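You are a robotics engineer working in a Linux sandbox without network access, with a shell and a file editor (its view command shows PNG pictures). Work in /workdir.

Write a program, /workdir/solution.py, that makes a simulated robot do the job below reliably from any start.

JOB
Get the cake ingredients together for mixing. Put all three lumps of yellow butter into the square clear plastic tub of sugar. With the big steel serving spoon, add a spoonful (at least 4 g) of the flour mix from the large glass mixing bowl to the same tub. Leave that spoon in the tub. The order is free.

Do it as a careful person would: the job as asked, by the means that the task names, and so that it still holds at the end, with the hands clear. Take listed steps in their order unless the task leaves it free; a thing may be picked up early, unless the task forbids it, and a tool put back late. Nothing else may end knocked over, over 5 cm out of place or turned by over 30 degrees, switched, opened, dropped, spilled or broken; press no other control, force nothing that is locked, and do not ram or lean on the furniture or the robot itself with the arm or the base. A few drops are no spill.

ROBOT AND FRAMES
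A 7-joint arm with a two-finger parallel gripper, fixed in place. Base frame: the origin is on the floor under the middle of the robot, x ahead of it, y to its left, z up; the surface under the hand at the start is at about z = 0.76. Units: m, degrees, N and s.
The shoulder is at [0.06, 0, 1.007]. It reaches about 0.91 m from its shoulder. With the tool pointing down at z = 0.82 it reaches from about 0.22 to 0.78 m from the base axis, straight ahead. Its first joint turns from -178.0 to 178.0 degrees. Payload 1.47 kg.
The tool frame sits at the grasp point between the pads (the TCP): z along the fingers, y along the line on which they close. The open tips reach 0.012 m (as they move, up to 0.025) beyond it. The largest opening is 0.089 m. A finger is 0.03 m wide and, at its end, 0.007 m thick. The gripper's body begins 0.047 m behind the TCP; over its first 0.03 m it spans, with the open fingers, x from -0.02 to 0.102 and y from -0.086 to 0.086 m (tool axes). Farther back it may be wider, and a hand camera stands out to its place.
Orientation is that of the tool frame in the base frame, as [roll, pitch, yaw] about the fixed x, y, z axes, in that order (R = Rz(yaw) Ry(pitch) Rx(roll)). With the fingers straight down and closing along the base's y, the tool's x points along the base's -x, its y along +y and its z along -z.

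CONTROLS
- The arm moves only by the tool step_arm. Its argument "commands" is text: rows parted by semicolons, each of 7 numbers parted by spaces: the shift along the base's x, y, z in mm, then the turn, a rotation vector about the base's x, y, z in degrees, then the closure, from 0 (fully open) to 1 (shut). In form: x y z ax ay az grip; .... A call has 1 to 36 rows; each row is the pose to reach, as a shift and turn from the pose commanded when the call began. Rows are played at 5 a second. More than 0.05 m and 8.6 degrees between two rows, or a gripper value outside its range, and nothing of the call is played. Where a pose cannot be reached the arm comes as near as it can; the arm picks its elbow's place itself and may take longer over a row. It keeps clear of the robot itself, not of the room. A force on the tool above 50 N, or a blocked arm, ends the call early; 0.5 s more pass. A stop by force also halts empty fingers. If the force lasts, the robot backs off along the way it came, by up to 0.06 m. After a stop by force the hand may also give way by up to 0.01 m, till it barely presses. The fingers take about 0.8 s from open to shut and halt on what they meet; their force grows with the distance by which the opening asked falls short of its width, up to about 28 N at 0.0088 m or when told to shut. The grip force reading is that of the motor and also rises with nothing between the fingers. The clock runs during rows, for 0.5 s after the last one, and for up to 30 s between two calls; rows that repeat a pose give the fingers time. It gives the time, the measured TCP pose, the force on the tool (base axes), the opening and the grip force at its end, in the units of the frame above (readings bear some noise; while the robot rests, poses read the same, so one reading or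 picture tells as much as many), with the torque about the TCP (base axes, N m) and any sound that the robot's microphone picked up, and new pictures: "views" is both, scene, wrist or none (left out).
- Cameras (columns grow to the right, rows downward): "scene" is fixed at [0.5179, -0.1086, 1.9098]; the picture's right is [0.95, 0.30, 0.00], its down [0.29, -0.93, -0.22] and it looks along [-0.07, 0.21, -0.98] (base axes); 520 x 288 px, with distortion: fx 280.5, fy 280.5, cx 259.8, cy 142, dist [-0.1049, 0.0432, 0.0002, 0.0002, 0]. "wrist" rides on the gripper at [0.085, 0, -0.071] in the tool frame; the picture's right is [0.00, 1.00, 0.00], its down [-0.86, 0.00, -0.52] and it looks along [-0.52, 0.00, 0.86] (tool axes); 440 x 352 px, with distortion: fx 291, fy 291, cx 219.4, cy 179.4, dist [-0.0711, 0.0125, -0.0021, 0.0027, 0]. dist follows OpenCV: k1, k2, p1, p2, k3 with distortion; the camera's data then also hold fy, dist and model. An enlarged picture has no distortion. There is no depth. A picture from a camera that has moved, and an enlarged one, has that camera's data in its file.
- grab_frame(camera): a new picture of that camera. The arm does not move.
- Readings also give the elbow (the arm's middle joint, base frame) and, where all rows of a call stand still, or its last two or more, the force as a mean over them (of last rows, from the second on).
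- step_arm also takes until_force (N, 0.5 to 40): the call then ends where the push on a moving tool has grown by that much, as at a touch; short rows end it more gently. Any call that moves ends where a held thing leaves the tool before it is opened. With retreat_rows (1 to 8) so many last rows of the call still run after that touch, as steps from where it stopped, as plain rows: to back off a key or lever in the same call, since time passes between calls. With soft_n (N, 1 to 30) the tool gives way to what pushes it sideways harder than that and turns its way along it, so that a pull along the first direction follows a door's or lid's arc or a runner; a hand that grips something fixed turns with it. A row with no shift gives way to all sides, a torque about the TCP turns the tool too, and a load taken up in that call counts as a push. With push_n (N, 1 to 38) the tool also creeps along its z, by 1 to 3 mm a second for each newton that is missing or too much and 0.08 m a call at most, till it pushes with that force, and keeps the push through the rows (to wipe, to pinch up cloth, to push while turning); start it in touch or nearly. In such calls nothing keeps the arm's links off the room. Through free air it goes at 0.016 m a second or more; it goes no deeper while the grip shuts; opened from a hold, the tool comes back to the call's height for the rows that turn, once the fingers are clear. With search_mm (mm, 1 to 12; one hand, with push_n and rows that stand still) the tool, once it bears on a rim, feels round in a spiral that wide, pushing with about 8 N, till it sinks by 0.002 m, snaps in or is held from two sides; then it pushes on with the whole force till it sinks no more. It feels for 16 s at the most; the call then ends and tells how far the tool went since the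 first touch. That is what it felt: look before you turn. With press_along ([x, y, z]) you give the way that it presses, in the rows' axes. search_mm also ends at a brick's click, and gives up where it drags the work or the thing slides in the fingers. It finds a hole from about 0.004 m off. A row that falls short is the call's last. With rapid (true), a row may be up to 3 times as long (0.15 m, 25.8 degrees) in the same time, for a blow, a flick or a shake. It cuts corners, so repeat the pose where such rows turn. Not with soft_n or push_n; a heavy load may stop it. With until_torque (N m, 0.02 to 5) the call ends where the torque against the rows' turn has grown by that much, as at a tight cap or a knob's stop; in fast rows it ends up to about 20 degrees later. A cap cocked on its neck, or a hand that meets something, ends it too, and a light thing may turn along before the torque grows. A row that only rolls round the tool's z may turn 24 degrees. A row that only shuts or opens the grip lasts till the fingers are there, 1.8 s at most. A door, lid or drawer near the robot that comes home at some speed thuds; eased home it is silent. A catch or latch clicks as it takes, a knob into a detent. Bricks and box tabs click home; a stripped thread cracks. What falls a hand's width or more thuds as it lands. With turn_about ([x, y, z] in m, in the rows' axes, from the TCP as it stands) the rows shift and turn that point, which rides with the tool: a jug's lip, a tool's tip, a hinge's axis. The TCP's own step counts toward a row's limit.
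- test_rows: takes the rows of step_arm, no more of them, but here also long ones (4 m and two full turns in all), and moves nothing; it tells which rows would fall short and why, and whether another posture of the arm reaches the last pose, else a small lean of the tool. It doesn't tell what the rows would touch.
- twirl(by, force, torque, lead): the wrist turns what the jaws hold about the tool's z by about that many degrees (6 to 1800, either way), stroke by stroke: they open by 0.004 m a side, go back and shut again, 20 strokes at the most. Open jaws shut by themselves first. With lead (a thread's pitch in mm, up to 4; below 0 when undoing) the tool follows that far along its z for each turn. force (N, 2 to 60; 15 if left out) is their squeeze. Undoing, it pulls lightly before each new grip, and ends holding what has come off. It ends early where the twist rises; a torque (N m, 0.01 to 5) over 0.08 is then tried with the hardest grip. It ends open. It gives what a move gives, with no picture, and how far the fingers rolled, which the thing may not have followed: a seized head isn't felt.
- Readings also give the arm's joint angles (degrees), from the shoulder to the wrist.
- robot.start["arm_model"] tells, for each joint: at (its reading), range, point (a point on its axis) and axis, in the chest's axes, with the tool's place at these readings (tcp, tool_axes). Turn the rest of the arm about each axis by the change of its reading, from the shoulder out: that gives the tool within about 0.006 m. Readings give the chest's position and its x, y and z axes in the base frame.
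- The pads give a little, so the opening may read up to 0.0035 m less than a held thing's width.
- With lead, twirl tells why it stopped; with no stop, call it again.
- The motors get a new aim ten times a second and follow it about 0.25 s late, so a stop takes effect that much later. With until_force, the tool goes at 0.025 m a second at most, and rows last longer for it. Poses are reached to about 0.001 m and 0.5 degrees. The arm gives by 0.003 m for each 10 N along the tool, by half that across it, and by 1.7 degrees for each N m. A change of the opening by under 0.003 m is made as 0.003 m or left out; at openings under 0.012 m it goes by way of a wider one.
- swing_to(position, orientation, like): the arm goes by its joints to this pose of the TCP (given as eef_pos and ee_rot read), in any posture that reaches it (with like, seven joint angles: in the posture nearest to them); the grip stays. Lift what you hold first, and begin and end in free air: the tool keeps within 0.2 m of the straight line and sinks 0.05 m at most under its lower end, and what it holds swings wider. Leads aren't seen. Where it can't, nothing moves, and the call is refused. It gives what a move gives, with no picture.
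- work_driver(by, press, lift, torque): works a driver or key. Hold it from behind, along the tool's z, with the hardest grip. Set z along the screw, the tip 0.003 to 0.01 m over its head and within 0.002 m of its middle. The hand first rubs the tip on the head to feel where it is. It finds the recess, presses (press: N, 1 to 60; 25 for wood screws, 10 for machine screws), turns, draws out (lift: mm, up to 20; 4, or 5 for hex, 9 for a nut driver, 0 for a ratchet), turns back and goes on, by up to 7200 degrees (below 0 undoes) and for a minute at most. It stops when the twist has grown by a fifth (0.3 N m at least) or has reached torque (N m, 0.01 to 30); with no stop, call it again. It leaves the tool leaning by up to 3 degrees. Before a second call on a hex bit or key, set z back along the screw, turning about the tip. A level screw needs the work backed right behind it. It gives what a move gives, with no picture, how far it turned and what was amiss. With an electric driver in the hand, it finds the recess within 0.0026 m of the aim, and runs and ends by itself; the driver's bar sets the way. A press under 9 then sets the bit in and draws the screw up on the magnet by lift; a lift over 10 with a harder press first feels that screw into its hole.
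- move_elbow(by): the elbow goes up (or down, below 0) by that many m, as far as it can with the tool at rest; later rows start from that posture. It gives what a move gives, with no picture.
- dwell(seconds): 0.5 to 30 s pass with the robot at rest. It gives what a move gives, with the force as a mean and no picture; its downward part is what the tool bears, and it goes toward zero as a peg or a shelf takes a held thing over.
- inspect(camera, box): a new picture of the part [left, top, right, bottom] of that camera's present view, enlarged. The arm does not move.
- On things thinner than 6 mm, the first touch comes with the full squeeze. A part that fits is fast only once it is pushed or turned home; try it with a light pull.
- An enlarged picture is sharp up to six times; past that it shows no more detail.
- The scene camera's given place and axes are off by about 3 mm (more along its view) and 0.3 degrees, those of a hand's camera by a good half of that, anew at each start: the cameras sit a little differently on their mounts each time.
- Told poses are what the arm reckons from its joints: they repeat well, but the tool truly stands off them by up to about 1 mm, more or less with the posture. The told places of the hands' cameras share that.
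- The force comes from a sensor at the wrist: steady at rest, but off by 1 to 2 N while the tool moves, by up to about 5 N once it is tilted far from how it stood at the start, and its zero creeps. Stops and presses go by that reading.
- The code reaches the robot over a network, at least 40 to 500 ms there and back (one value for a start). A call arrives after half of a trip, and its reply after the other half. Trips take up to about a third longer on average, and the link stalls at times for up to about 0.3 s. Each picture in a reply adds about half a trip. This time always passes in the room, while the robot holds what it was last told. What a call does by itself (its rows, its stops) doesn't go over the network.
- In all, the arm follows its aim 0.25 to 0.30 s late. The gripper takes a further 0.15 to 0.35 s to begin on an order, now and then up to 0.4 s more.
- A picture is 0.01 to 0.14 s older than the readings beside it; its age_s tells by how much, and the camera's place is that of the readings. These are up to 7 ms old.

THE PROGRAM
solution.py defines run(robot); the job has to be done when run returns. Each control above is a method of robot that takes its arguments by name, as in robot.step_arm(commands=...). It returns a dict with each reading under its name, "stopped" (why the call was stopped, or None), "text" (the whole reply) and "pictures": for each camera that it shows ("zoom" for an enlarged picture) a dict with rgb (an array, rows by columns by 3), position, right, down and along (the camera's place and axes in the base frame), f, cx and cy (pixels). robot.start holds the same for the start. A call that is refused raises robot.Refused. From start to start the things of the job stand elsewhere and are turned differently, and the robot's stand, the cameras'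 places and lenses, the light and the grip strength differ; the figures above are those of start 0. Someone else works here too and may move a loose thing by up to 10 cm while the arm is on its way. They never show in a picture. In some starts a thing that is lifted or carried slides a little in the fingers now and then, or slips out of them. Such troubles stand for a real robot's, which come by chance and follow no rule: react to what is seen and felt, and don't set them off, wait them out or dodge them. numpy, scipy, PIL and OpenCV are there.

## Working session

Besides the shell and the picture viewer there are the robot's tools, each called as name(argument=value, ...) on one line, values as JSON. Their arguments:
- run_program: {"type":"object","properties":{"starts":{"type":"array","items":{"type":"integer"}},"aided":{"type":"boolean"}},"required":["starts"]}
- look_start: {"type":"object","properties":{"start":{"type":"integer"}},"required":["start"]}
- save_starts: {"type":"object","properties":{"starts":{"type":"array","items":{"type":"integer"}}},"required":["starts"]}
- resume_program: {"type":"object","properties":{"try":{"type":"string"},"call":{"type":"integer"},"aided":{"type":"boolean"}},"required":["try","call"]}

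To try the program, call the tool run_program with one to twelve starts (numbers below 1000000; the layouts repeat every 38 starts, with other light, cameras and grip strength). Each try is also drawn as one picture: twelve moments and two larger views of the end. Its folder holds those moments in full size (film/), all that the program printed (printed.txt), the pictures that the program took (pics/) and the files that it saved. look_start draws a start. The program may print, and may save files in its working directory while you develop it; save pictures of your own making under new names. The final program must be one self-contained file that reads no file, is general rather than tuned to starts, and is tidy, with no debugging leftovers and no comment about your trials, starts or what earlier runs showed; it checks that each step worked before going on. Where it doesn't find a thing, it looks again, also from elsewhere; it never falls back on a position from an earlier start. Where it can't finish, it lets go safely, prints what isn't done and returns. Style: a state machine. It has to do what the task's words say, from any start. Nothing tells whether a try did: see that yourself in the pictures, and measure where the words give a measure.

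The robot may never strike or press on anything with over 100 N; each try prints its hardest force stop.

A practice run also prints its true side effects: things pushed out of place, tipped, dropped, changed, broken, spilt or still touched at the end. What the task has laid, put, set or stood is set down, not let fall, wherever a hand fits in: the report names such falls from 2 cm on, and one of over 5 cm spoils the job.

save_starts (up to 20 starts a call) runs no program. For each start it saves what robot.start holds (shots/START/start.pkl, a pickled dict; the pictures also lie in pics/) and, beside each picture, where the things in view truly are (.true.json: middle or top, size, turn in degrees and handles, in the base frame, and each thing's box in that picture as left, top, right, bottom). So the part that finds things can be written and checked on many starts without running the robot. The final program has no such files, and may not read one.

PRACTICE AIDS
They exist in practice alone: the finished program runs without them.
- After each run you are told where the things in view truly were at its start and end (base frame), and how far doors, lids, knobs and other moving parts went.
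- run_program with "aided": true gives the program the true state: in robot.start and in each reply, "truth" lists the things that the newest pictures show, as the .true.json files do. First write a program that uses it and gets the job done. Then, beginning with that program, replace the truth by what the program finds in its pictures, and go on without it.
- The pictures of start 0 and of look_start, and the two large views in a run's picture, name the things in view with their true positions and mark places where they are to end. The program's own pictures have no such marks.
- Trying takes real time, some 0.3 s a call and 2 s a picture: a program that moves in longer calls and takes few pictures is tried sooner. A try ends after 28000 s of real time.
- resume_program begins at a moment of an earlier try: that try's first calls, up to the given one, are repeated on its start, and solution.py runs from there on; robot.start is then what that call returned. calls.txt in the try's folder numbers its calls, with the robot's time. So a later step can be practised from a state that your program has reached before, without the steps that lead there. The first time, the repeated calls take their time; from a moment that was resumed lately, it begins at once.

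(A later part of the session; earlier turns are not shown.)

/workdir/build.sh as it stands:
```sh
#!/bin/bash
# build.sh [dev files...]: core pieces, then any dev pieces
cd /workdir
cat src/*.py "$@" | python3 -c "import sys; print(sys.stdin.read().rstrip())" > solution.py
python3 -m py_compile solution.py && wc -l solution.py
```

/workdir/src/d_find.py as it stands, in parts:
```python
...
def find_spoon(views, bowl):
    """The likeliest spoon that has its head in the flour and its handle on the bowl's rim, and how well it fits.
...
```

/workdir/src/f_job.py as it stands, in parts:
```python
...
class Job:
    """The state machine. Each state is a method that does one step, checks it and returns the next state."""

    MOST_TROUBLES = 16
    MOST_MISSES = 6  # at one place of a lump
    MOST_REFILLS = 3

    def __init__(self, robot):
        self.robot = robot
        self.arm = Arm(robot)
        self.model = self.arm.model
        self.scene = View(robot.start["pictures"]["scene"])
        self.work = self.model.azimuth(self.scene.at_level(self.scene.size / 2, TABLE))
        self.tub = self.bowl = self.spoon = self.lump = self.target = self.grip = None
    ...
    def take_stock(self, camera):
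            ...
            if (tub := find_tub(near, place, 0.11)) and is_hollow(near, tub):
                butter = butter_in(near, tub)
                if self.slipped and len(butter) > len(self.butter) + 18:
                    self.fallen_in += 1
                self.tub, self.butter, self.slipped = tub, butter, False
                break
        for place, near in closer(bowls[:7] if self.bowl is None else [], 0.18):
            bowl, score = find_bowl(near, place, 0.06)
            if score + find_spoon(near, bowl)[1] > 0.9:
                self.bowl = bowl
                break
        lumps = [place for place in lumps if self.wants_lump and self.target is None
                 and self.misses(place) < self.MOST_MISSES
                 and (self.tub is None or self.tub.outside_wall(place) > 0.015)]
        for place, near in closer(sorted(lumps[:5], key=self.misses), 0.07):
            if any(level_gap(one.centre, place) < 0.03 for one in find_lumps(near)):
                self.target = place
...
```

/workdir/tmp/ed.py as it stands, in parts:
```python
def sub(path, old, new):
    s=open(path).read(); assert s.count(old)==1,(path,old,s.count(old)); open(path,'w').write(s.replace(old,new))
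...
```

```bash
cd /workdir; cat src/e_plan.py; for f in devsrc/*.py; do echo "=== $f"; cat $f; done; cat tmp/ed.py
```

```text
# ---------------------------------------------------------------- planning


def cheapest(options, feasible, what):
    """The first feasible option in the order of cost; options are (cost, option) pairs."""
    for _, option in sorted(options, key=lambda pair: pair[0]):
        if feasible(option):
            return option
    raise Trouble(f"no way was found to {what}")


def plan_overlook(model, target, distance):
    """A pose high above the table from which the wrist camera sees the target."""
    azimuth = model.azimuth(target)
    poses = [Pose.viewing(target, distance, azimuth, lean) for lean in (20, 5, 35, 50, 65)]
    return cheapest(enumerate(model.raised(pose, TRAVEL) for pose in poses), model.reaches, "look there")


@dataclass
class Grip:
    """The pose in which the jaws close on a lump of this width, and the pose from which they come to it."""

    pose: Pose
    entry: Pose
    width: float


def ways_to_grip(lump, azimuth, tub):
    """Rows of heading, lean, and how far short of the lump's middle the TCP stays along the heading.

    A lump at the edge of the reach, or close to the tub's wall, is taken by the fingertips with a strong lean.
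    """
    headings = lump.yaw + np.arange(0, 360, 15)
    to_tub = headings[np.abs(wrap(headings - bearing(tub.centre - lump.centre))) < 68]
    return np.vstack([
        grid(headings, (-30, -15, 0, 15, 25, 35, 45, 55), [0]),
        grid(azimuth + np.arange(-20, 21, 10), [58], (0, 0.005, 0.01, 0.015)),
        grid(to_tub, (45, 58), (0.006, 0.012)),
        grid(to_tub + 180, (-45, -30, -18), (-0.006, -0.012)),
    ])


def plan_lump_grip(model, lump, views, relief, tub, bowl, blocked):
    """The grip across a narrow side of the lump that keeps the hand and the arm farthest from everything else.

    A lump is widest at its foot, so the fingers go down almost to the table. Grips like the blocked poses come last.
    """
    masks = [(view, clutter(view, lump)) for view in views]
    others = KDTree(relief[tub.outside_wall(relief) > 0.025])
    azimuth = model.azimuth(lump.centre)

    def room_round(points):
        return min(tub.clearance(points).min(), 1.0 if bowl is None else bowl_clearance(bowl, points).min())

    def crowding(points, radius):
        return ramp(others.query(points, distance_upper_bound=radius)[0].min(), radius, 0) ** 2

    def unseen(points):
        covered = np.array([view.sample(mask, points, 1.0) for view, mask in masks])
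        covered = covered * np.interp(points[:, 2] - TABLE, (0.06, 0.14, 0.23, 0.26), (1, 0.5, 0.2, 0))
        return 2 * covered.min(0).max() + 30 * covered.min(0).mean() + 5 * covered.mean()

    def feasible(grip):
        return (model.reaches(grip.pose, grip.entry.shifted(0.025 * UP))
                and room_round(model.forearm(grip.pose)) > ARM_RADIUS)

    options = []
    for heading, lean, short in ways_to_grip(lump, azimuth, tub):
        turn, skew = abs(wrap(heading - azimuth)), abs(wrap(heading - lump.yaw, 90))
        width = 2 * lump.extent(toward(heading + 90))
        if turn > 150 or width > 0.068:
            continue
        points = np.vstack([hand_points(width + JAW_ROOM), finger_points(width)])
        pose = Pose(lump.centre - short * toward(heading), heading, lean)
        pose = pose.shifted((TABLE + 0.005 - pose.to_base(points)[:, 2].min()) * UP)
        awkward = (60 * max(width - 0.042, 0) + skew / 25 + (lump.slant(toward(heading + 90)) / 10) ** 2
                   + abs(lean - 10) / 50 + (turn / 130) ** 2 + abs(short) / 0.004 + 4 * sum(map(pose.is_like, blocked)))
        for rise, length in ((90, 0.055), (70, 0.14), (110, 0.14)):
            way = toward(heading, rise)
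            path = np.outer(np.arange(0, 0.15, 0.02), way)[:, None]
            hand, wrist = ((pose.to_base(part) + path).reshape(-1, 3) for part in (points, wrist_points()))
            room = min(room_round(hand), room_round(wrist) - ARM_RADIUS)
            if room < 0.003:
                continue
            risk = (10 * ramp(room, 0.016, 0) + 30 * crowding(hand, 0.014) + 60 * crowding(wrist, ARM_RADIUS + 0.01)
                    + unseen(np.vstack([hand, wrist - 0.7 * ARM_RADIUS * UP])))
            options.append((awkward + risk + abs(rise - 90) / 15, Grip(pose, pose.shifted(length * way), width)))
    return cheapest(options, feasible, "grip the lump")


def lowest_clear(tub, points, margin):
    """How far points above the tub can go straight down before they come within the margin of its wall."""
    drops = np.arange(0, 0.25, 0.002)
    clear = tub.clearance(points - drops[:, None, None] * UP).min(-1) >= margin
    return drops[np.argmin(clear) - 1] if not clear.all() else drops[-1]


def plan_release(model, tub, headings, held, gap, butter, spoon_heading):
    """The pose with one of these headings that brings the held lump (points in tool axes) lowest over a free part
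    of the tub's floor, away from the corner that the spoon's tip will need."""
    hand = hand_points(gap + RELEASE_ROOM)
    options = []
    for heading, lean, distance in grid(headings, range(-20, 21, 10), np.arange(-0.03, 0.031, 0.01)):
        turn = abs(wrap(heading - model.azimuth(tub.centre)))
        if turn > 140:
            continue
        high = Pose.holding(held.mean(0), tub.spot(heading, distance, HOVER), heading, lean)
        lump = high.to_base(held)
        drop = min(lowest_clear(tub, high.to_base(hand), 0.004), lowest_clear(tub, lump, 0.004))
        fall = lump[:, 2].min() - drop - SUGAR
        crowd = np.sum(np.linalg.norm((butter - lump.mean(0))[:, :2], axis=1) < 0.028)
        in_the_way = 0 if spoon_heading is None else max(-distance * toward(heading) @ toward(spoon_heading), 0)
        cost = 100 * fall + 0.02 * crowd - 30 * abs(distance) + 80 * in_the_way + (turn / 200) ** 2
        if fall < 0.08:
            options.append((cost, high.shifted(-drop * UP)))
    return cheapest(options, lambda pose: model.reaches(pose, pose.shifted(0.1 * UP)), "lower the lump into the tub")


def within_reach(model, hold, station, place, heading, tilt):
    """The pose that brings a station of the spoon to a place, tilted no more beyond this than the reach demands."""
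    poses = (hold.pose(station, place, heading, tilt + more) for more in range(0, 31, 3))
    return cheapest(enumerate(poses), model.reaches, "reach there with the spoon")


def plan_spoon_grip(model, spoon, bowl):
    """The hold and its pose: at the spoon's balance, or as near to it as the bowl's rim lets the fingers come.

    A tool that leans less than the spoon has the head in its camera's view.
    """
    fingers = np.vstack([finger_points(SPOON_GAP), finger_points(0.01)])

    def feasible(option):
        hold, pose = option
        lifted = hold.pose(Spoon.HEAD, dug_out(spoon), spoon.heading, SCOOPED if hold.station == BALANCE else 40)
        return (glass_clearance(bowl, pose.to_base(fingers)).min() > 0.004
                and model.reaches(pose, pose.backed(0.06), lifted))

    holds = [SpoonHold(pitch, BALANCE + more) for more, pitch in grid(np.arange(0, 0.1, 0.01), range(6, -15, -2))]
    poses = [hold.pose(hold.station, spoon.point(hold.station), spoon.heading, spoon.tilt) for hold in holds]
    return cheapest(enumerate(zip(holds, poses)), feasible, "grip the spoon")


def dug_out(spoon):
    """Where the head of a spoon that is stuck in the flour comes out of it."""
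    return at_height(spoon.point(Spoon.HEAD) - 0.025 * toward(spoon.heading), BOWL_RIM)


def plan_dig(model, hold, pose):
    """Poses that draw the buried head up and out of the flour until the spoon is nearly level."""
    spoon = hold.spoon(pose)
    places, tilts = np.linspace(spoon.point(Spoon.HEAD), dug_out(spoon), 4), np.linspace(spoon.tilt, SCOOPED, 4)
    return [within_reach(model, hold, Spoon.HEAD, place, spoon.heading, tilt)
            for place, tilt in zip(places[1:], tilts[1:])]


def plan_plunge(model, hold, bowl, heading):
    """Poses that take the held spoon's tip from above the bowl steeply into the flour, and push it on
    under the flour until the handle is down on the rim. The first pose has a spoon within the bowl however far it
    has swivelled down in the fingers."""
    steps = ((-0.07, 0.125, SETTLE), (0.02, 0.085, 52), (-0.012, 0.016, 52), (-0.056, 0.014, 34))
    middle = at_height(bowl, TABLE)
    return [within_reach(model, hold, Spoon.TIP, middle + distance * toward(heading) + height * UP, heading, tilt)
            for distance, height, tilt in steps]


def over_bowl(model, bowl, heading, z=CARRY):
    """A place for the spoon's head at which both it and the fingers are over the bowl, on its near side."""
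    across = toward(heading + 90)
    inward = -0.025 * across * (across @ toward(model.azimuth(bowl)))
    return at_height(bowl - 0.045 * toward(heading) + inward, z)


def plan_turn(model, hold, pose, bowl, heading, tilt=SETTLE, z=CARRY):
    """Poses that bring the spoon's head to this height over the bowl and turn the spoon to this heading."""
    azimuth = model.azimuth(bowl)
    first, last = (azimuth + wrap(one - azimuth) for one in (pose.heading, heading))
    return [within_reach(model, hold, Spoon.HEAD, over_bowl(model, bowl, one, z), one, tilt)
            for one in np.linspace(first, last, int(abs(last - first) / 20) + 2)]


def plan_carry(model, hold, start, tub, heading):
    """Poses that take the spoon's head from a place straight to above the tub, as level as they can."""
    places = np.linspace(start, tub.spot(heading, -0.022, CARRY), 4)
    return [within_reach(model, hold, Spoon.HEAD, place, heading, LEVEL) for place in places]


def plan_pour(model, hold, tub, heading):
    """From flat to steep within the tub: the head sinks below the rim as it tilts."""
    steps = ((-0.042, 0.0, 12), (-0.04, -0.02, 24), (-0.038, -0.04, 40), (-0.035, -0.05, 60))
    return [within_reach(model, hold, Spoon.TIP, tub.spot(heading, distance, TUB_RIM + height), heading, tilt)
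            for distance, height, tilt in steps]


def plan_heading(model, hold, bowl, tub, butter):
    """The corner of the tub over which the handle is to point, so that the spoon gets there as level as it can
    and its tip finds room; None if the flour can't be brought there."""
    options = []
    for heading in tub.corners():
        start = over_bowl(model, tub.centre if bowl is None else bowl, heading)
        turns = [wrap(heading - model.azimuth(place)) for place in (start, tub.centre)]
        if max(np.abs(turns)) > 150:
            continue
        try:
            tilt = hold.steepest(plan_carry(model, hold, start, tub, heading))
            plan_pour(model, hold, tub, heading)
        except Trouble:
            continue
        crowd = np.sum(np.linalg.norm((butter - tub.spot(heading, -0.04, 0))[:, :2], axis=1) < 0.022)
        options.append((tilt / 10 + (tilt / 12) ** 2 + crowd / 25 + abs(abs(turns[0]) - 70) / 90, heading))
    return min(options)[1] if options else None


def plan_spoon_rest(model, tub, hold, heading):
    """The pose, as near as the hand allows to how the spoon will lie, that brings its tip down to the sugar."""
    hand, outline = hand_points(SPOON_GAP), hold.outline()
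    options = []
    for distance, tilt in grid(np.arange(-0.052, -0.029, 0.004), range(40, 63, 2)):
        high = hold.pose(Spoon.TIP, tub.spot(heading, distance, TUB_RIM), heading, tilt)
        drop = min(lowest_clear(tub, high.to_base(hand), 0.004), lowest_clear(tub, high.to_base(outline), 0.0),
                   TUB_RIM - SUGAR + 0.005)
        low = high.shifted(-drop * UP)
        options.append((hold.spoon(low).centre[2] - drop, low))
    return cheapest(options, model.reaches, "stand the spoon in the tub")


def plan_spoon_lean(tub, hold, pose):
    """From a pose with the spoon's tip down, the one that leans it as far toward the rim as the hand allows."""
    hand, outline, spoon = hand_points(SPOON_GAP), hold.outline(), hold.spoon(pose)
    for tilt in np.arange(spoon.tilt, 30, -1.0):
        lower = hold.pose(Spoon.TIP, spoon.point(Spoon.TIP), spoon.heading, tilt)
        upper = lower.to_base(outline[outline[:, 0] > -0.03])
        if tub.clearance(lower.to_base(hand)).min() < 0.003 or tub.clearance(upper).min() < 0.003:
            break
        pose = lower
    return pose


=== devsrc/collect.py
import pickle, traceback
def run(robot):
    log=open('log.txt','w'); data={}
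    T=robot.start['truth']
    def things(n): return [t for t in T if n in t['name']]
    arm=Arm(robot); K=arm.model
    def keep(name,v):
        if v is not None: data[name]=dict(view={k:(x if k!='rgb' else (x*255).round().astype(np.uint8)) for k,x in v.__dict__.items()},angles=arm.angles,pose=arm.pose.__dict__)
    try:
        scene=View(robot.start['pictures']['scene'])
        work=K.azimuth(scene.at_level(scene.matrix[:2,2],TABLE))
        az=work-80 if work>-30 else work+80
        arm.travel(Pose(at_height(K.shoulder+0.42*toward(az),1.1),az,10)); print('parked',arm.angles,file=log); arm.raise_elbow(); print(arm.reading['text'],file=log)
        r=robot.grab_frame(camera='scene'); T=r['truth']; data['truth']=T; scene=View(r['pictures']['scene']); keep('scene',scene)
        print('work',work,arm.angles,file=log)
        tub=np.array(things('tub')[0]['centre']); bowl=np.array(things('bowl')[0]['centre']); sp=things('spoon')[0]
        keep('ztub',arm.enlarge('scene',scene,tub,0.13)); keep('zbowl',arm.enlarge('scene',scene,bowl,0.18))
        for k,t in enumerate(things('butter')): keep(f'zlump{k}',arm.enlarge('scene',scene,np.array(t['centre']),0.07))
        h=sp['yaw']+180; c=np.array(sp['centre'])+0.03*toward(h,33)
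        for k,side in enumerate((-0.08,0.08,0)):
            p=K.raised(Pose.viewing(c,0.22,h,35).shifted(side*toward(h+90)),0.98)
            arm.travel(p) if k==0 else arm.move(p)
            keep(f'spoon{k}',arm.look('wrist')); print('spoon',p,arm.angles,file=log)
        p=K.raised(Pose.viewing(at_height(tub,TUB_RIM),0.22,K.azimuth(tub),20),TRAVEL); arm.travel(p); keep('tub0',arm.look('wrist'))
        p=Pose(at_height(tub,0.96),K.azimuth(tub)+40,20); arm.travel(p); keep('tub1',arm.look('wrist'))
        for k,t in enumerate(things('butter')):
            c=np.array(t['centre'])
            for lean in (20,35,50):
                p=Pose.viewing(c,0.31,K.azimuth(c),lean)
                if K.reaches(p): break
            arm.travel(K.raised(p,TRAVEL)); v=arm.look('wrist'); keep(f'lump{k}a',v); print('lump',p,arm.angles,file=log)
            if k==0: keep('lump0z',arm.enlarge('wrist',v,c,0.07))
            if level_gap(c,tub)>0.17 and level_gap(c,[0,0])<0.72:
                arm.travel(Pose(c+0.013*UP,K.azimuth(c),20).backed(0.11)); keep(f'lump{k}b',arm.look('wrist'))
    except Exception: traceback.print_exc(file=log); print('FAILED')
    pickle.dump(data,open('data.pkl','wb'))
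=== devsrc/collect2.py

import pickle, traceback
def run(robot):
    data=[]; T=robot.start['truth']
    bowl=[t for t in T if 'glass mixing bowl' in t['name']][0]; yaw=bowl['yaw']+90; c=np.array(bowl['centre'])
    fr=lambda x,y: at_height(c+x*toward(yaw)+y*toward(yaw+90),TABLE+0.024)
    arm=Arm(robot); K=arm.model
    try:
        for dx,dy in ((-0.055,-0.02),(-0.03,0.07),(0.0,-0.16),(-0.02,-0.27),(-0.2,0.17)):
            target=fr(0.064+dx,0.417+dy); p=plan_overlook(K,target,0.32); az=K.azimuth(target)
            item=dict(target=target,mill=fr(0.064,0.417),yaw=yaw,views=[],poses=[],truth={})
            for k,shift in enumerate((-0.035*toward(az),0.035*toward(az+90),np.zeros(3))):
                q=p.shifted(shift)
                if k==0: arm.travel(q); arm.restore_posture()
                else: arm.move(q)
                r=robot.grab_frame(camera='wrist'); item['views'].append(r['pictures']['wrist']); item['poses'].append((q.p,q.heading,q.lean))
                item['truth']=r['truth']
            data.append(item)
    except Exception: traceback.print_exc()
    pickle.dump(data,open('stereo.pkl','wb'))
=== devsrc/cram.py

_cheapest=cheapest
FORCE={'on':False,'lump':None}
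def cheapest(options,feasible,what):
    options=list(options)
    if what=='grip the lump' and FORCE['on']:
        c=FORCE['job'].lump.centre
        forced=[o for o in options if o[1].pose.lean==-30 and level_gap(o[1].pose.p,c)>0.011]
        try: g=_cheapest(forced,feasible,what); FORCE['used']=True; return g
        except Trouble: FORCE['used']=False
    return _cheapest(options,feasible,what)
def SETUP(job):
    FORCE.update(on=True,job=job,used=False); count=[0]
    carry=job.carry_lump; rng=np.random.default_rng(int(abs(job.scene.eye[0])*1e5))
    def carry_lump():
        if not (FORCE['on'] and FORCE['used']): FORCE['on']=True; return carry()
        job.keep_lump(); tub=job.tub; K=job.model; az=K.azimuth(tub.centre)
        for a in list(rng.permutation(np.arange(45,200,15))):
            d=[d for d in np.arange(0.05,0.2,0.002) if tub.outside_wall(tub.spot(az+a,d,TABLE))>=0.029][0]
            c=tub.spot(az+a,d,job.lump.centre[2]); e=0.001
            n=bearing([tub.outside_wall(c+[e,0,0])-tub.outside_wall(c),tub.outside_wall(c+[0,e,0])-tub.outside_wall(c)])
            pose=Pose(at_height(c+0.012*toward(n),job.grip.pose.p[2]+0.001),n,-30); entry=pose.shifted(0.14*toward(n,70))
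            if abs(wrap(n-K.azimuth(c)))<145 and K.reaches(pose,entry): break
        else: return carry()
        log('CRAM at',a,c)
        job.arm.travel(entry); job.arm.feel(pose,3.0); job.arm.set_gap(job.arm.gap+RELEASE_ROOM); job.held=None; job.arm.move(entry,speed=0.06)
        FORCE['on']=False
        return job.survey
    job.carry_lump=carry_lump
    def size_up_spoon(): return None
    job.size_up_spoon=size_up_spoon
=== devsrc/drops.py
import pickle
_D=[]; _rng=[None]
def _pack(v): return {**v.__dict__,'rgb':(v.rgb*255).round().astype(np.uint8)}
def _true(job):
    t=[t for t in job.robot.truth if 'serving spoon' in t['name']][0]
    return Spoon(np.array(t['centre']),wrap(t['yaw']+180),float(t['tilt']))
def SETUP(job):
    job.lumps_in=3; job.MOST_REFILLS=20
    _rng[0]=np.random.default_rng(int(1e4*job.robot.start['pictures']['scene']['rgb'].mean()))
def _size_up(self):
    self.arm.ask_gap(OPENING)
    self.arm.travel(plan_overlook(self.model,self.bowl,0.34)); self.arm.restore_posture()
    views=[self.arm.look('wrist')]; sp=_true(self)
    self.bowl,score=find_bowl(views[0],self.bowl,0.12)
    mid=sp.point(0.04)
    for side in (-1,1):
        self.arm.travel(plan_overlook(self.model,mid+side*0.04*toward(sp.heading+90),0.3)); views.append(self.arm.look('wrist'))
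    _D.append(dict(views=[_pack(v) for v in views],bowl=self.bowl,spoon=sp.__dict__)); pickle.dump(_D,open('drops.pkl','wb'))
    builtins.print('spoon',(sp.centre-self.bowl).round(3),round(sp.heading),sp.tilt)
    if len(_D)>=5 or level_gap(sp.centre,self.bowl)>0.16: return None
    self.spoon=sp
    return self.grip_spoon
Job.size_up_spoon=_wrap('size_up_spoon',_size_up)
def _level(self):
    r=_rng[0]; hold=self.hold
    heading=self.model.azimuth(self.bowl)+r.uniform(-90,90)
    turn=plan_turn(self.model,hold,self.arm.pose,self.bowl,heading,r.choice([22,22,45,62]))
    k=r.integers(0,len(turn)+1)
    if k: self.arm.move(*turn[:k],speed=0.08,turn_rate=30)
    else: self.arm.rise(0.03)
    builtins.print('drop at',k,len(turn),round(self.hold.spoon(self.arm.pose).tilt))
    self.arm.set_gap(0.02); self.hold=None; self.arm.rest(1.0); self.arm.rise(0.07)
    return self.size_up_spoon
Job.level_spoon=_wrap('level_spoon',_level)
=== devsrc/force_refill.py

_fl=find_load; _cnt=[0]
def find_load(*a,**k):
    _cnt[0]+=1
    return None if _cnt[0] in FAILS else _fl(*a,**k)
FAILS=(1,)
=== devsrc/resume_check.py

def run(robot):
    log(sorted(robot.start.keys()))
    robot.start.setdefault('pictures',{})
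    robot.start['pictures']=dict(robot.start['pictures'] or {},scene=robot.grab_frame(camera='scene')['pictures']['scene'])
    spy=Spy(robot); job=spy.job=Job(spy)
    job.arm.asked=0.03
    job.tub=Tub(np.array([0.595,0.137,0.902]),-14.0); job.lumps_in=3; job.flour_in=True; job.spoon_left=True
    job.spoon=Spoon(np.array([0.625,0.154,0.87]),30.0,46.0)
    job.survey=job.check
    job.run()
=== devsrc/resume_lump.py

def run(robot):
    robot.start['pictures']=dict(robot.start.get('pictures') or {},scene=robot.grab_frame(camera='scene')['pictures']['scene'])
    spy=Spy(robot); job=spy.job=Job(spy)
    job.lumps_in=2
    job.size_up_spoon=lambda:None
    job.size_up_spoon.__name__='size_up_spoon'
    job.run()
=== devsrc/save_views.py
import pickle
_find_relief=find_relief; _ALL=[]
def find_relief(views,lump):
    t=_time.process_time(); r=_find_relief(views,lump)
    _ALL.append(dict(views=[{**v.__dict__,'rgb':(v.rgb*255).round().astype(np.uint8)} for v in views],lump=lump.__dict__,relief=r))
    pickle.dump(_ALL,open('views.pkl','wb')); log('relief',len(r),'cpu %.1f'%(_time.process_time()-t))
    return r
=== devsrc/shim.py
# ---- practice shim
import builtins, traceback, time as _time, functools
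_log=open('log.txt','w')
def log(*a): builtins.print(*a,file=_log,flush=True)
def print(*a): log('!!',*a); builtins.print(*a)
np.set_printoptions(precision=3,suppress=True,linewidth=200)
class Spy:
    def __init__(s,robot): s.r=robot; s.n=0; s.start=robot.start; s.Refused=robot.Refused; s.truth=robot.start.get('truth')
    def __getattr__(s,name):
        def call(**kw):
            s.n+=1; r=getattr(s.r,name)(**kw)
            if 'eef_pos' in r and name!='grab_frame':
                ask=f" ask {(1-float(kw['commands'].split()[-1]))*OPENING:.4f}" if 'commands' in kw else ''
                log(f"  {s.n} {name} t{r['time']} p{r['eef_pos']} rot{r['ee_rot']} F{r.get('mean force',r['ft_force']) if name=='dwell' else r['ft_force']}{' M%s'%r['moment'] if name=='dwell' else ''} gap {r['finger_gap']} sq {r['grasp_force']}{ask} q{np.round(r['joint angles']).astype(int).tolist()}",(r['stopped'] or '').split(';')[0])
            else: log(f"  {s.n} {name} {kw.get('camera','')}")
            for line in r['text'].split('\n'):
                if any(w in line for w in ('sound','short','thud','heard','leant','hardest')): log('     >>',line)
                if 'leant' in line: builtins.print('LEANT',s.n,line)
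            if r.get('truth') and r.get('pictures'):
                s.truth=r['truth']
                log('     T',' | '.join(f"{t['name'].split()[-1]} {t['centre']} y{t.get('yaw')} t{t.get('tilt')}" for t in r['truth'] if any(w in t['name'] for w in ('butter piece','plastic tub','serving spoon'))))
                sp=[t for t in r['truth'] if 'serving spoon' in t['name']]; job=s.job
                if sp and job.hold is not None:
                    ps=job.arm.pose; t=sp[0]
                    log('     H',(1000*ps.to_tool(np.array(t['centre']))).round(1),'pitch %.0f'%(t['tilt']-ps.lean),'yaw %.0f'%wrap(t['yaw']+180-ps.heading),'tilt',t['tilt'],'| believed',(1000*ps.to_tool(job.hold.spoon(ps).centre)).round(1),job.hold)
            return r
        return call
def _wrap(name,fn):
    @functools.wraps(fn)
    def state(self):
        log('STATE',name,'cpu %.1f'%_time.process_time())
        nxt=fn(self)
        log('   ->',{'survey':lambda:(self.tub,self.bowl,self.target,len(self.butter)),'size_up_lump':lambda:(self.lump,self.grip),'carry_lump':lambda:self.tub,'carry_spoon':lambda:(self.tub,self.hold),'scoop':lambda:self.hold,'level_spoon':lambda:self.hold,'size_up_spoon':lambda:(self.bowl,self.spoon),'grip_spoon':lambda:self.hold,'pour':lambda:self.flour_in}.get(name,lambda:'')())
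        return nxt
    return state
for _n in 'survey search size_up_lump grip_lump carry_lump release_lump size_up_spoon grip_spoon scoop level_spoon carry_spoon pour refill leave_spoon check recover give_up'.split():
    if hasattr(Job,_n): setattr(Job,_n,_wrap(_n,getattr(Job,_n)))
SETUP=lambda job:None
def run(robot):
    try:
        spy=Spy(robot); spy.job=Job(spy); SETUP(spy.job); spy.job.run()
    except Exception: traceback.print_exc(file=_log); _log.flush(); builtins.print('CRASH')
=== devsrc/spoon_only.py

def SETUP(job): job.lumps_in=3
=== devsrc/weigh.py

def SETUP(job):
    global SETTLE
    job.lumps_in=3
    k=int(1e4*job.robot.start['pictures']['scene']['rgb'].mean())%4
    SETTLE=(14,24,30,36)[k]; builtins.print('SETTLE',SETTLE)
def _stop(self): builtins.print('tilt',self.hold.spoon(self.arm.pose).tilt); return None
Job.pour=_stop
def sub(path, old, new):
    s=open(path).read(); assert s.count(old)==1,(path,old,s.count(old)); open(path,'w').write(s.replace(old,new))
def between(path, a, b, new):
    s=open(path).read(); i=s.index(a); j=s.index(b,i) if b else len(s); open(path,'w').write(s[:i]+new+s[j:])
A,B,C,D,P,J=['/workdir/src/'+n for n in ('a_base.py','b_arm.py','c_view.py','d_find.py','e_plan.py','f_job.py')]
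```

```bash
cd /workdir; python - <<'E'
exec(open('tmp/ed.py').read())
sub(J,"if score + find_spoon(near, bowl)[1] > 0.9:","if score + find_spoon([near], bowl)[1] > 0.85:")
sub(J,"MOST_REFILLS = 3","MOST_REFILLS = 5")
E
./build.sh devsrc/shim.py devsrc/spoon_only.py; cat tmp/endpics.py; cat tmp/mont.py; ls runs | tail -30
```

```text
1769 solution.py
exec(open('/workdir/tmp/pre.py').read())
import os,re
ims=[];lab=[]
for pat in sys.argv[1:]:
  for d in sorted(glob.glob('/workdir/runs/'+pat)):
    s=int(d.split('start')[1]); t=[x for x in truth(s%38) if 'plastic tub' in x['name']][0]
    v=View(loadpic(sorted(glob.glob(d+'/pics/*_wrist.png'))[-1]))
    q=v.project(at_height(t['centre'],SUGAR+0.04)); h=62
    im=cv2.getRectSubPix(bgr(v),(2*h,2*h),tuple(q.tolist())); ims.append(cv2.resize(im,None,fx=2.5,fy=2.5,interpolation=cv2.INTER_CUBIC)); lab.append(d.split('/')[-1])
cv2.imwrite('tmp/m.png',montage(ims,6,lab))
import sys,glob,cv2,numpy as np
run,lo,hi=sys.argv[1],int(sys.argv[2]),int(sys.argv[3]); kinds=sys.argv[4] if len(sys.argv)>4 else 'wrist'
fs=[f for f in sorted(glob.glob(f'runs/{run}/pics/*.png')) if lo<=int(f.split('/')[-1][:3])<=hi and f.split('_')[-1][:-4] in kinds]
ims=[]
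for f in fs:
    im=cv2.imread(f); s=min(440/im.shape[1],352/im.shape[0]); im=cv2.resize(im,None,fx=s,fy=s,interpolation=cv2.INTER_CUBIC)
    c=np.zeros((352,440,3),np.uint8); c[:im.shape[0],:im.shape[1]]=im[:352,:440]; cv2.putText(c,f.split('/')[-1],(5,20),0,0.6,(0,255,0),1); ims.append(c)
while len(ims)%4: ims.append(np.zeros_like(ims[0]))
cv2.imwrite('tmp/m.png',np.vstack([np.hstack(ims[i:i+4]) for i in range(0,len(ims),4)]))
064_start266
064_start267
064_start268
064_start269
064_start270
064_start271
064_start273
064_start310
065_start274
065_start275
065_start276
065_start277
065_start278
065_start279
065_start280
065_start281
065_start282
065_start283
065_start284
065_start285
066_start276
066_start283
067_start0
067_start14
067_start276
067_start283
067_start31
067_start37
067_start5
067_start6
```

run_program(starts=[31,37,34,276,283,5,14,20])

```text
start 31: the program ran to its end; ended at 136 s after 47 calls; force stops 0; side effects: none; picture: runs/068_start31/film.png
truly, at the start (base frame, m): butter piece middle [0.123, 0.603, 0.784], turned 51.0 degrees; clear plastic tub middle [0.345, 0.61, 0.831], turned -29.0 degrees; butter piece middle [0.016, 0.876, 0.789], turned -89.0 degrees; butter piece middle [0.076, 0.556, 0.782], turned -152.0 degrees; steel serving spoon middle [0.539, 0.525, 0.833], turned -128.0 degrees; large glass mixing bowl middle [0.51, 0.486, 0.813], turned -45.0 degrees
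truly, at the end (base frame, m): butter piece middle [0.123, 0.603, 0.784], turned 51.0 degrees; clear plastic tub middle [0.345, 0.61, 0.831], turned -29.0 degrees; butter piece middle [0.016, 0.876, 0.789], turned -89.0 degrees; butter piece middle [0.076, 0.556, 0.782], turned -152.0 degrees; steel serving spoon middle [0.337, 0.638, 0.86], turned -74.0 degrees; large glass mixing bowl middle [0.51, 0.486, 0.813], turned -45.0 degrees; salt mill plunger middle [0.259, 0.826, 0.878], slid to -0.0 (shut 0.0, open 0.016); baking powder lid middle [0.56, 0.634, 0.857], turned -60.0 degrees; white baking powder tub middle [0.56, 0.634, 0.81], turned -60.0 degrees; steel salt mill middle [0.259, 0.826, 0.812], turned -45.0 degrees; strawberry middle [0.364, 0.803, 0.781], turned 53.0 degrees; strawberry middle [0.426, 0.8, 0.788], turned -123.0 degrees; gold butter wrapper middle [0.493, 0.707, 0.788], turned -67.0 degrees; strawberry middle [0.402, 0.795, 0.78], turned -89.0 degrees; strawberry middle [0.399, 0.823, 0.784], turned -17.0 degrees; strawberry middle [0.43, 0.84, 0.804], turned -63.0 degrees
truly, parts that move: salt mill plunger slides from 0 (shut) to 16 (open) mm: -0 at the start, -0 to -0 on the way, -0 at the end
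Done: the butter, a spoonful of flour and the spoon are in the tub.

start 37: the program ran to its end; ended at 88 s after 31 calls; force stops 0; side effects: none; picture: runs/068_start37/film.png
truly, at the start (base frame, m): butter piece middle [0.435, -0.626, 0.784], turned 59.0 degrees; clear plastic tub middle [0.219, -0.635, 0.831], turned 170.0 degrees; butter piece middle [0.634, -0.611, 0.789], turned 170.0 degrees; butter piece middle [0.367, -0.638, 0.782], turned 93.0 degrees; steel serving spoon middle [-0.01, -0.702, 0.833], turned 97.0 degrees; large glass mixing bowl middle [-0.017, -0.654, 0.813], turned 180.0 degrees
truly, at the end (base frame, m): butter piece middle [0.435, -0.626, 0.784], turned 59.0 degrees; clear plastic tub middle [0.219, -0.635, 0.831], turned 170.0 degrees; butter piece middle [0.634, -0.611, 0.789], turned 170.0 degrees; butter piece middle [0.367, -0.638, 0.782], turned 93.0 degrees; steel serving spoon middle [0.194, -0.652, 0.863], turned 35.0 degrees; large glass mixing bowl middle [-0.017, -0.654, 0.813], turned 180.0 degrees; salt mill plunger middle [0.4, -0.718, 0.878], slid to -0.0 (shut 0.0, open 0.016); baking powder lid middle [0.051, -0.794, 0.857], turned 165.0 degrees; steel salt mill middle [0.4, -0.718, 0.812], turned 180.0 degrees; strawberry middle [0.31, -0.776, 0.781], turned -82.0 degrees; strawberry middle [0.264, -0.817, 0.788], turned 102.0 degrees; strawberry middle [0.277, -0.797, 0.78], turned 136.0 degrees; strawberry middle [0.325, -0.827, 0.804], turned -46.0 degrees; strawberry middle [0.328, -0.794, 0.784], turned -19.0 degrees; strawberry middle [0.29, -0.848, 0.804], turned 162.0 degrees; strawberry middle [0.299, -0.814, 0.784], turned -152.0 degrees
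truly, parts that move: salt mill plunger slides from 0 (shut) to 16 (open) mm: -0 at the start, -0 to -0 on the way, -0 at the end
Done: the butter, a spoonful of flour and the spoon are in the tub.

start 34: the program ran to its end; ended at 82 s after 32 calls; force stops 0; side effects: none; picture: runs/068_start34/film.png
truly, at the start (base frame, m): butter piece middle [0.598, 0.402, 0.784], turned -29.0 degrees; clear plastic tub middle [0.678, 0.144, 0.831], turned 112.0 degrees; butter piece middle [0.602, 0.478, 0.789], turned 23.0 degrees; butter piece middle [0.596, 0.299, 0.782], turned 64.0 degrees; steel serving spoon middle [0.752, -0.06, 0.833], turned -173.0 degrees; large glass mixing bowl middle [0.704, -0.067, 0.813], turned -90.0 degrees
truly, at the end (base frame, m): butter piece middle [0.598, 0.402, 0.784], turned -29.0 degrees; clear plastic tub middle [0.677, 0.141, 0.831], turned 113.0 degrees; butter piece middle [0.602, 0.478, 0.789], turned 23.0 degrees; butter piece middle [0.596, 0.299, 0.782], turned 64.0 degrees; steel serving spoon middle [0.689, 0.17, 0.866], turned -113.0 degrees; large glass mixing bowl middle [0.704, -0.067, 0.813], turned -90.0 degrees; salt mill plunger middle [0.768, 0.351, 0.878], slid to -0.0 (shut 0.0, open 0.016); baking powder lid middle [0.844, 0.002, 0.857], turned -105.0 degrees; steel salt mill middle [0.768, 0.351, 0.812], turned -90.0 degrees; white baking powder tub middle [0.844, 0.002, 0.81], turned -105.0 degrees; strawberry middle [0.826, 0.26, 0.781], turned 8.0 degrees; strawberry middle [0.867, 0.214, 0.788], turned -168.0 degrees; strawberry middle [0.847, 0.228, 0.78], turned -134.0 degrees; gold butter wrapper middle [0.848, 0.101, 0.788], turned -112.0 degrees; strawberry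 middle [0.864, 0.249, 0.784], turned -62.0 degrees; strawberry middle [0.898, 0.24, 0.804], turned -108.0 degrees
truly, parts that move: salt mill plunger slides from 0 (shut) to 16 (open) mm: -0 at the start, -0 to -0 on the way, -0 at the end
Done: the butter, a spoonful of flour and the spoon are in the tub.

start 276: the program ran to its end; ended at 89 s after 33 calls; force stops 0; side effects: none; picture: runs/068_start276/film.png
truly, at the start (base frame, m): butter piece middle [0.529, 0.471, 0.784], turned 84.0 degrees; clear plastic tub middle [0.492, 0.192, 0.831], turned -125.0 degrees; butter piece middle [0.691, 0.305, 0.789], turned 103.0 degrees; butter piece middle [0.711, 0.5, 0.782], turned -33.0 degrees; steel serving spoon middle [0.752, -0.01, 0.833], turned -173.0 degrees; large glass mixing bowl middle [0.704, -0.017, 0.813], turned -90.0 degrees
truly, at the end (base frame, m): butter piece middle [0.529, 0.471, 0.784], turned 84.0 degrees; clear plastic tub middle [0.492, 0.192, 0.831], turned -125.0 degrees; butter piece middle [0.691, 0.305, 0.789], turned 103.0 degrees; butter piece middle [0.711, 0.5, 0.782], turned -33.0 degrees; steel serving spoon middle [0.496, 0.161, 0.862], turned 100.0 degrees; large glass mixing bowl middle [0.704, -0.017, 0.813], turned -90.0 degrees; salt mill plunger middle [0.768, 0.401, 0.878], slid to -0.0 (shut 0.0, open 0.016)
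truly, parts that move: salt mill plunger slides from 0 (shut) to 16 (open) mm: -0 at the start, -0 to -0 on the way, -0 at the end
Done: the butter, a spoonful of flour and the spoon are in the tub.

start 283: the program ran to its end; ended at 86 s after 32 calls; force stops 0; side effects: none; picture: runs/068_start283/film.png
truly, at the start (base frame, m): butter piece middle [0.341, 0.314, 0.784], turned -88.0 degrees; clear plastic tub middle [0.579, 0.17, 0.831], turned -65.0 degrees; butter piece middle [0.553, 0.472, 0.789], turned -165.0 degrees; butter piece middle [0.656, 0.386, 0.782], turned 165.0 degrees; steel serving spoon middle [0.702, -0.06, 0.833], turned -173.0 degrees; large glass mixing bowl middle [0.654, -0.067, 0.813], turned -90.0 degrees
truly, at the end (base frame, m): butter piece middle [0.341, 0.314, 0.784], turned -88.0 degrees; clear plastic tub middle [0.58, 0.17, 0.831], turned -64.0 degrees; butter piece middle [0.553, 0.472, 0.789], turned -165.0 degrees; butter piece middle [0.656, 0.386, 0.782], turned 165.0 degrees; steel serving spoon middle [0.59, 0.2, 0.866], turned -109.0 degrees; large glass mixing bowl middle [0.654, -0.067, 0.813], turned -90.0 degrees; salt mill plunger middle [0.718, 0.35, 0.878], slid to -0.0 (shut 0.0, open 0.016); baking powder lid middle [0.794, 0.002, 0.857], turned -105.0 degrees; steel salt mill middle [0.718, 0.35, 0.812], turned -90.0 degrees; strawberry middle [0.776, 0.26, 0.781], turned 8.0 degrees; strawberry middle [0.797, 0.228, 0.78], turned -134.0 degrees; strawberry middle [0.817, 0.214, 0.788], turned -168.0 degrees; strawberry middle [0.794, 0.278, 0.784], turned 71.0 degrees; strawberry middle [0.807, 0.301, 0.797], turned -40.0 degrees; strawberry middle [0.814, 0.249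, 0.784], turned -62.0 degrees; strawberry middle [0.78, 0.304, 0.781], turned 33.0 degrees
truly, parts that move: salt mill plunger slides from 0 (shut) to 16 (open) mm: -0 at the start, -0 to -0 on the way, -0 at the end
Done: the butter, a spoonful of flour and the spoon are in the tub.

start 5: the program ran to its end; ended at 211 s after 82 calls; force stops 0; side effects: none; picture: runs/068_start5/film.png
truly, at the start (base frame, m): butter piece middle [0.671, 0.375, 0.784], turned -32.0 degrees; clear plastic tub middle [0.531, 0.201, 0.831], turned -45.0 degrees; butter piece middle [0.729, 0.296, 0.789], turned -2.0 degrees; butter piece middle [0.585, 0.582, 0.782], turned 121.0 degrees; steel serving spoon middle [0.752, -0.01, 0.833], turned -173.0 degrees; large glass mixing bowl middle [0.704, -0.017, 0.813], turned -90.0 degrees
truly, at the end (base frame, m): butter piece middle [0.671, 0.375, 0.784], turned -32.0 degrees; clear plastic tub middle [0.531, 0.201, 0.831], turned -45.0 degrees; butter piece middle [0.729, 0.296, 0.789], turned -2.0 degrees; butter piece middle [0.585, 0.582, 0.782], turned 121.0 degrees; steel serving spoon middle [0.531, 0.171, 0.862], turned 90.0 degrees; large glass mixing bowl middle [0.704, -0.017, 0.813], turned -90.0 degrees; salt mill plunger middle [0.768, 0.4, 0.878], slid to -0.0 (shut 0.0, open 0.016); baking powder lid middle [0.844, 0.052, 0.857], turned -105.0 degrees; steel salt mill middle [0.768, 0.4, 0.812], turned -90.0 degrees
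truly, parts that move: salt mill plunger slides from 0 (shut) to 16 (open) mm: -0 at the start, -0 to -0 on the way, -0 at the end
refill: the held thing slipped
grip_spoon: no way was found to grip the spoon
Done: the butter, a spoonful of flour and the spoon are in the tub.

start 14: the program ran to its end; ended at 78 s after 31 calls; force stops 0; side effects: none; picture: runs/068_start14/film.png
truly, at the start (base frame, m): butter piece middle [0.438, 0.429, 0.784], turned -94.0 degrees; clear plastic tub middle [0.535, 0.126, 0.831], turned 34.0 degrees; butter piece middle [0.722, 0.388, 0.789], turned -130.0 degrees; butter piece middle [0.753, 0.044, 0.782], turned -70.0 degrees; steel serving spoon middle [0.752, -0.11, 0.833], turned -173.0 degrees; large glass mixing bowl middle [0.704, -0.117, 0.813], turned -90.0 degrees
truly, at the end (base frame, m): butter piece middle [0.438, 0.429, 0.784], turned -94.0 degrees; clear plastic tub middle [0.535, 0.126, 0.831], turned 33.0 degrees; butter piece middle [0.722, 0.388, 0.789], turned -130.0 degrees; butter piece middle [0.753, 0.044, 0.782], turned -70.0 degrees; steel serving spoon middle [0.542, 0.156, 0.864], turned -101.0 degrees; large glass mixing bowl middle [0.704, -0.117, 0.813], turned -90.0 degrees; steel salt mill middle [0.768, 0.301, 0.812], turned -90.0 degrees; baking powder lid middle [0.844, -0.048, 0.857], turned -105.0 degrees
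truly, parts that move: salt mill plunger slides from 0 (shut) to 16 (open) mm: -0 at the start, -0 to -0 on the way, -0 at the end
Done: the butter, a spoonful of flour and the spoon are in the tub.

start 20: the program ran to its end; ended at 93 s after 32 calls; force stops 0; side effects: none; picture: runs/068_start20/film.png
truly, at the start (base frame, m): butter piece middle [0.283, 0.268, 0.784], turned 93.0 degrees; clear plastic tub middle [0.478, 0.186, 0.831], turned -76.0 degrees; butter piece middle [0.422, 0.44, 0.789], turned 33.0 degrees; butter piece middle [0.65, 0.421, 0.782], turned -106.0 degrees; steel serving spoon middle [0.702, -0.01, 0.833], turned -173.0 degrees; large glass mixing bowl middle [0.654, -0.017, 0.813], turned -90.0 degrees
truly, at the end (base frame, m): butter piece middle [0.283, 0.268, 0.784], turned 93.0 degrees; clear plastic tub middle [0.478, 0.186, 0.831], turned -76.0 degrees; butter piece middle [0.422, 0.44, 0.789], turned 33.0 degrees; butter piece middle [0.65, 0.421, 0.782], turned -106.0 degrees; steel serving spoon middle [0.495, 0.213, 0.865], turned -120.0 degrees; large glass mixing bowl middle [0.654, -0.017, 0.813], turned -90.0 degrees; salt mill plunger middle [0.718, 0.401, 0.878], slid to -0.0 (shut 0.0, open 0.016); baking powder lid middle [0.794, 0.052, 0.857], turned -105.0 degrees; steel salt mill middle [0.718, 0.401, 0.812], turned -90.0 degrees
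truly, parts that move: salt mill plunger slides from 0 (shut) to 16 (open) mm: -0 at the start, -0 to -0 on the way, -0 at the end
Done: the butter, a spoonful of flour and the spoon are in the tub.
```

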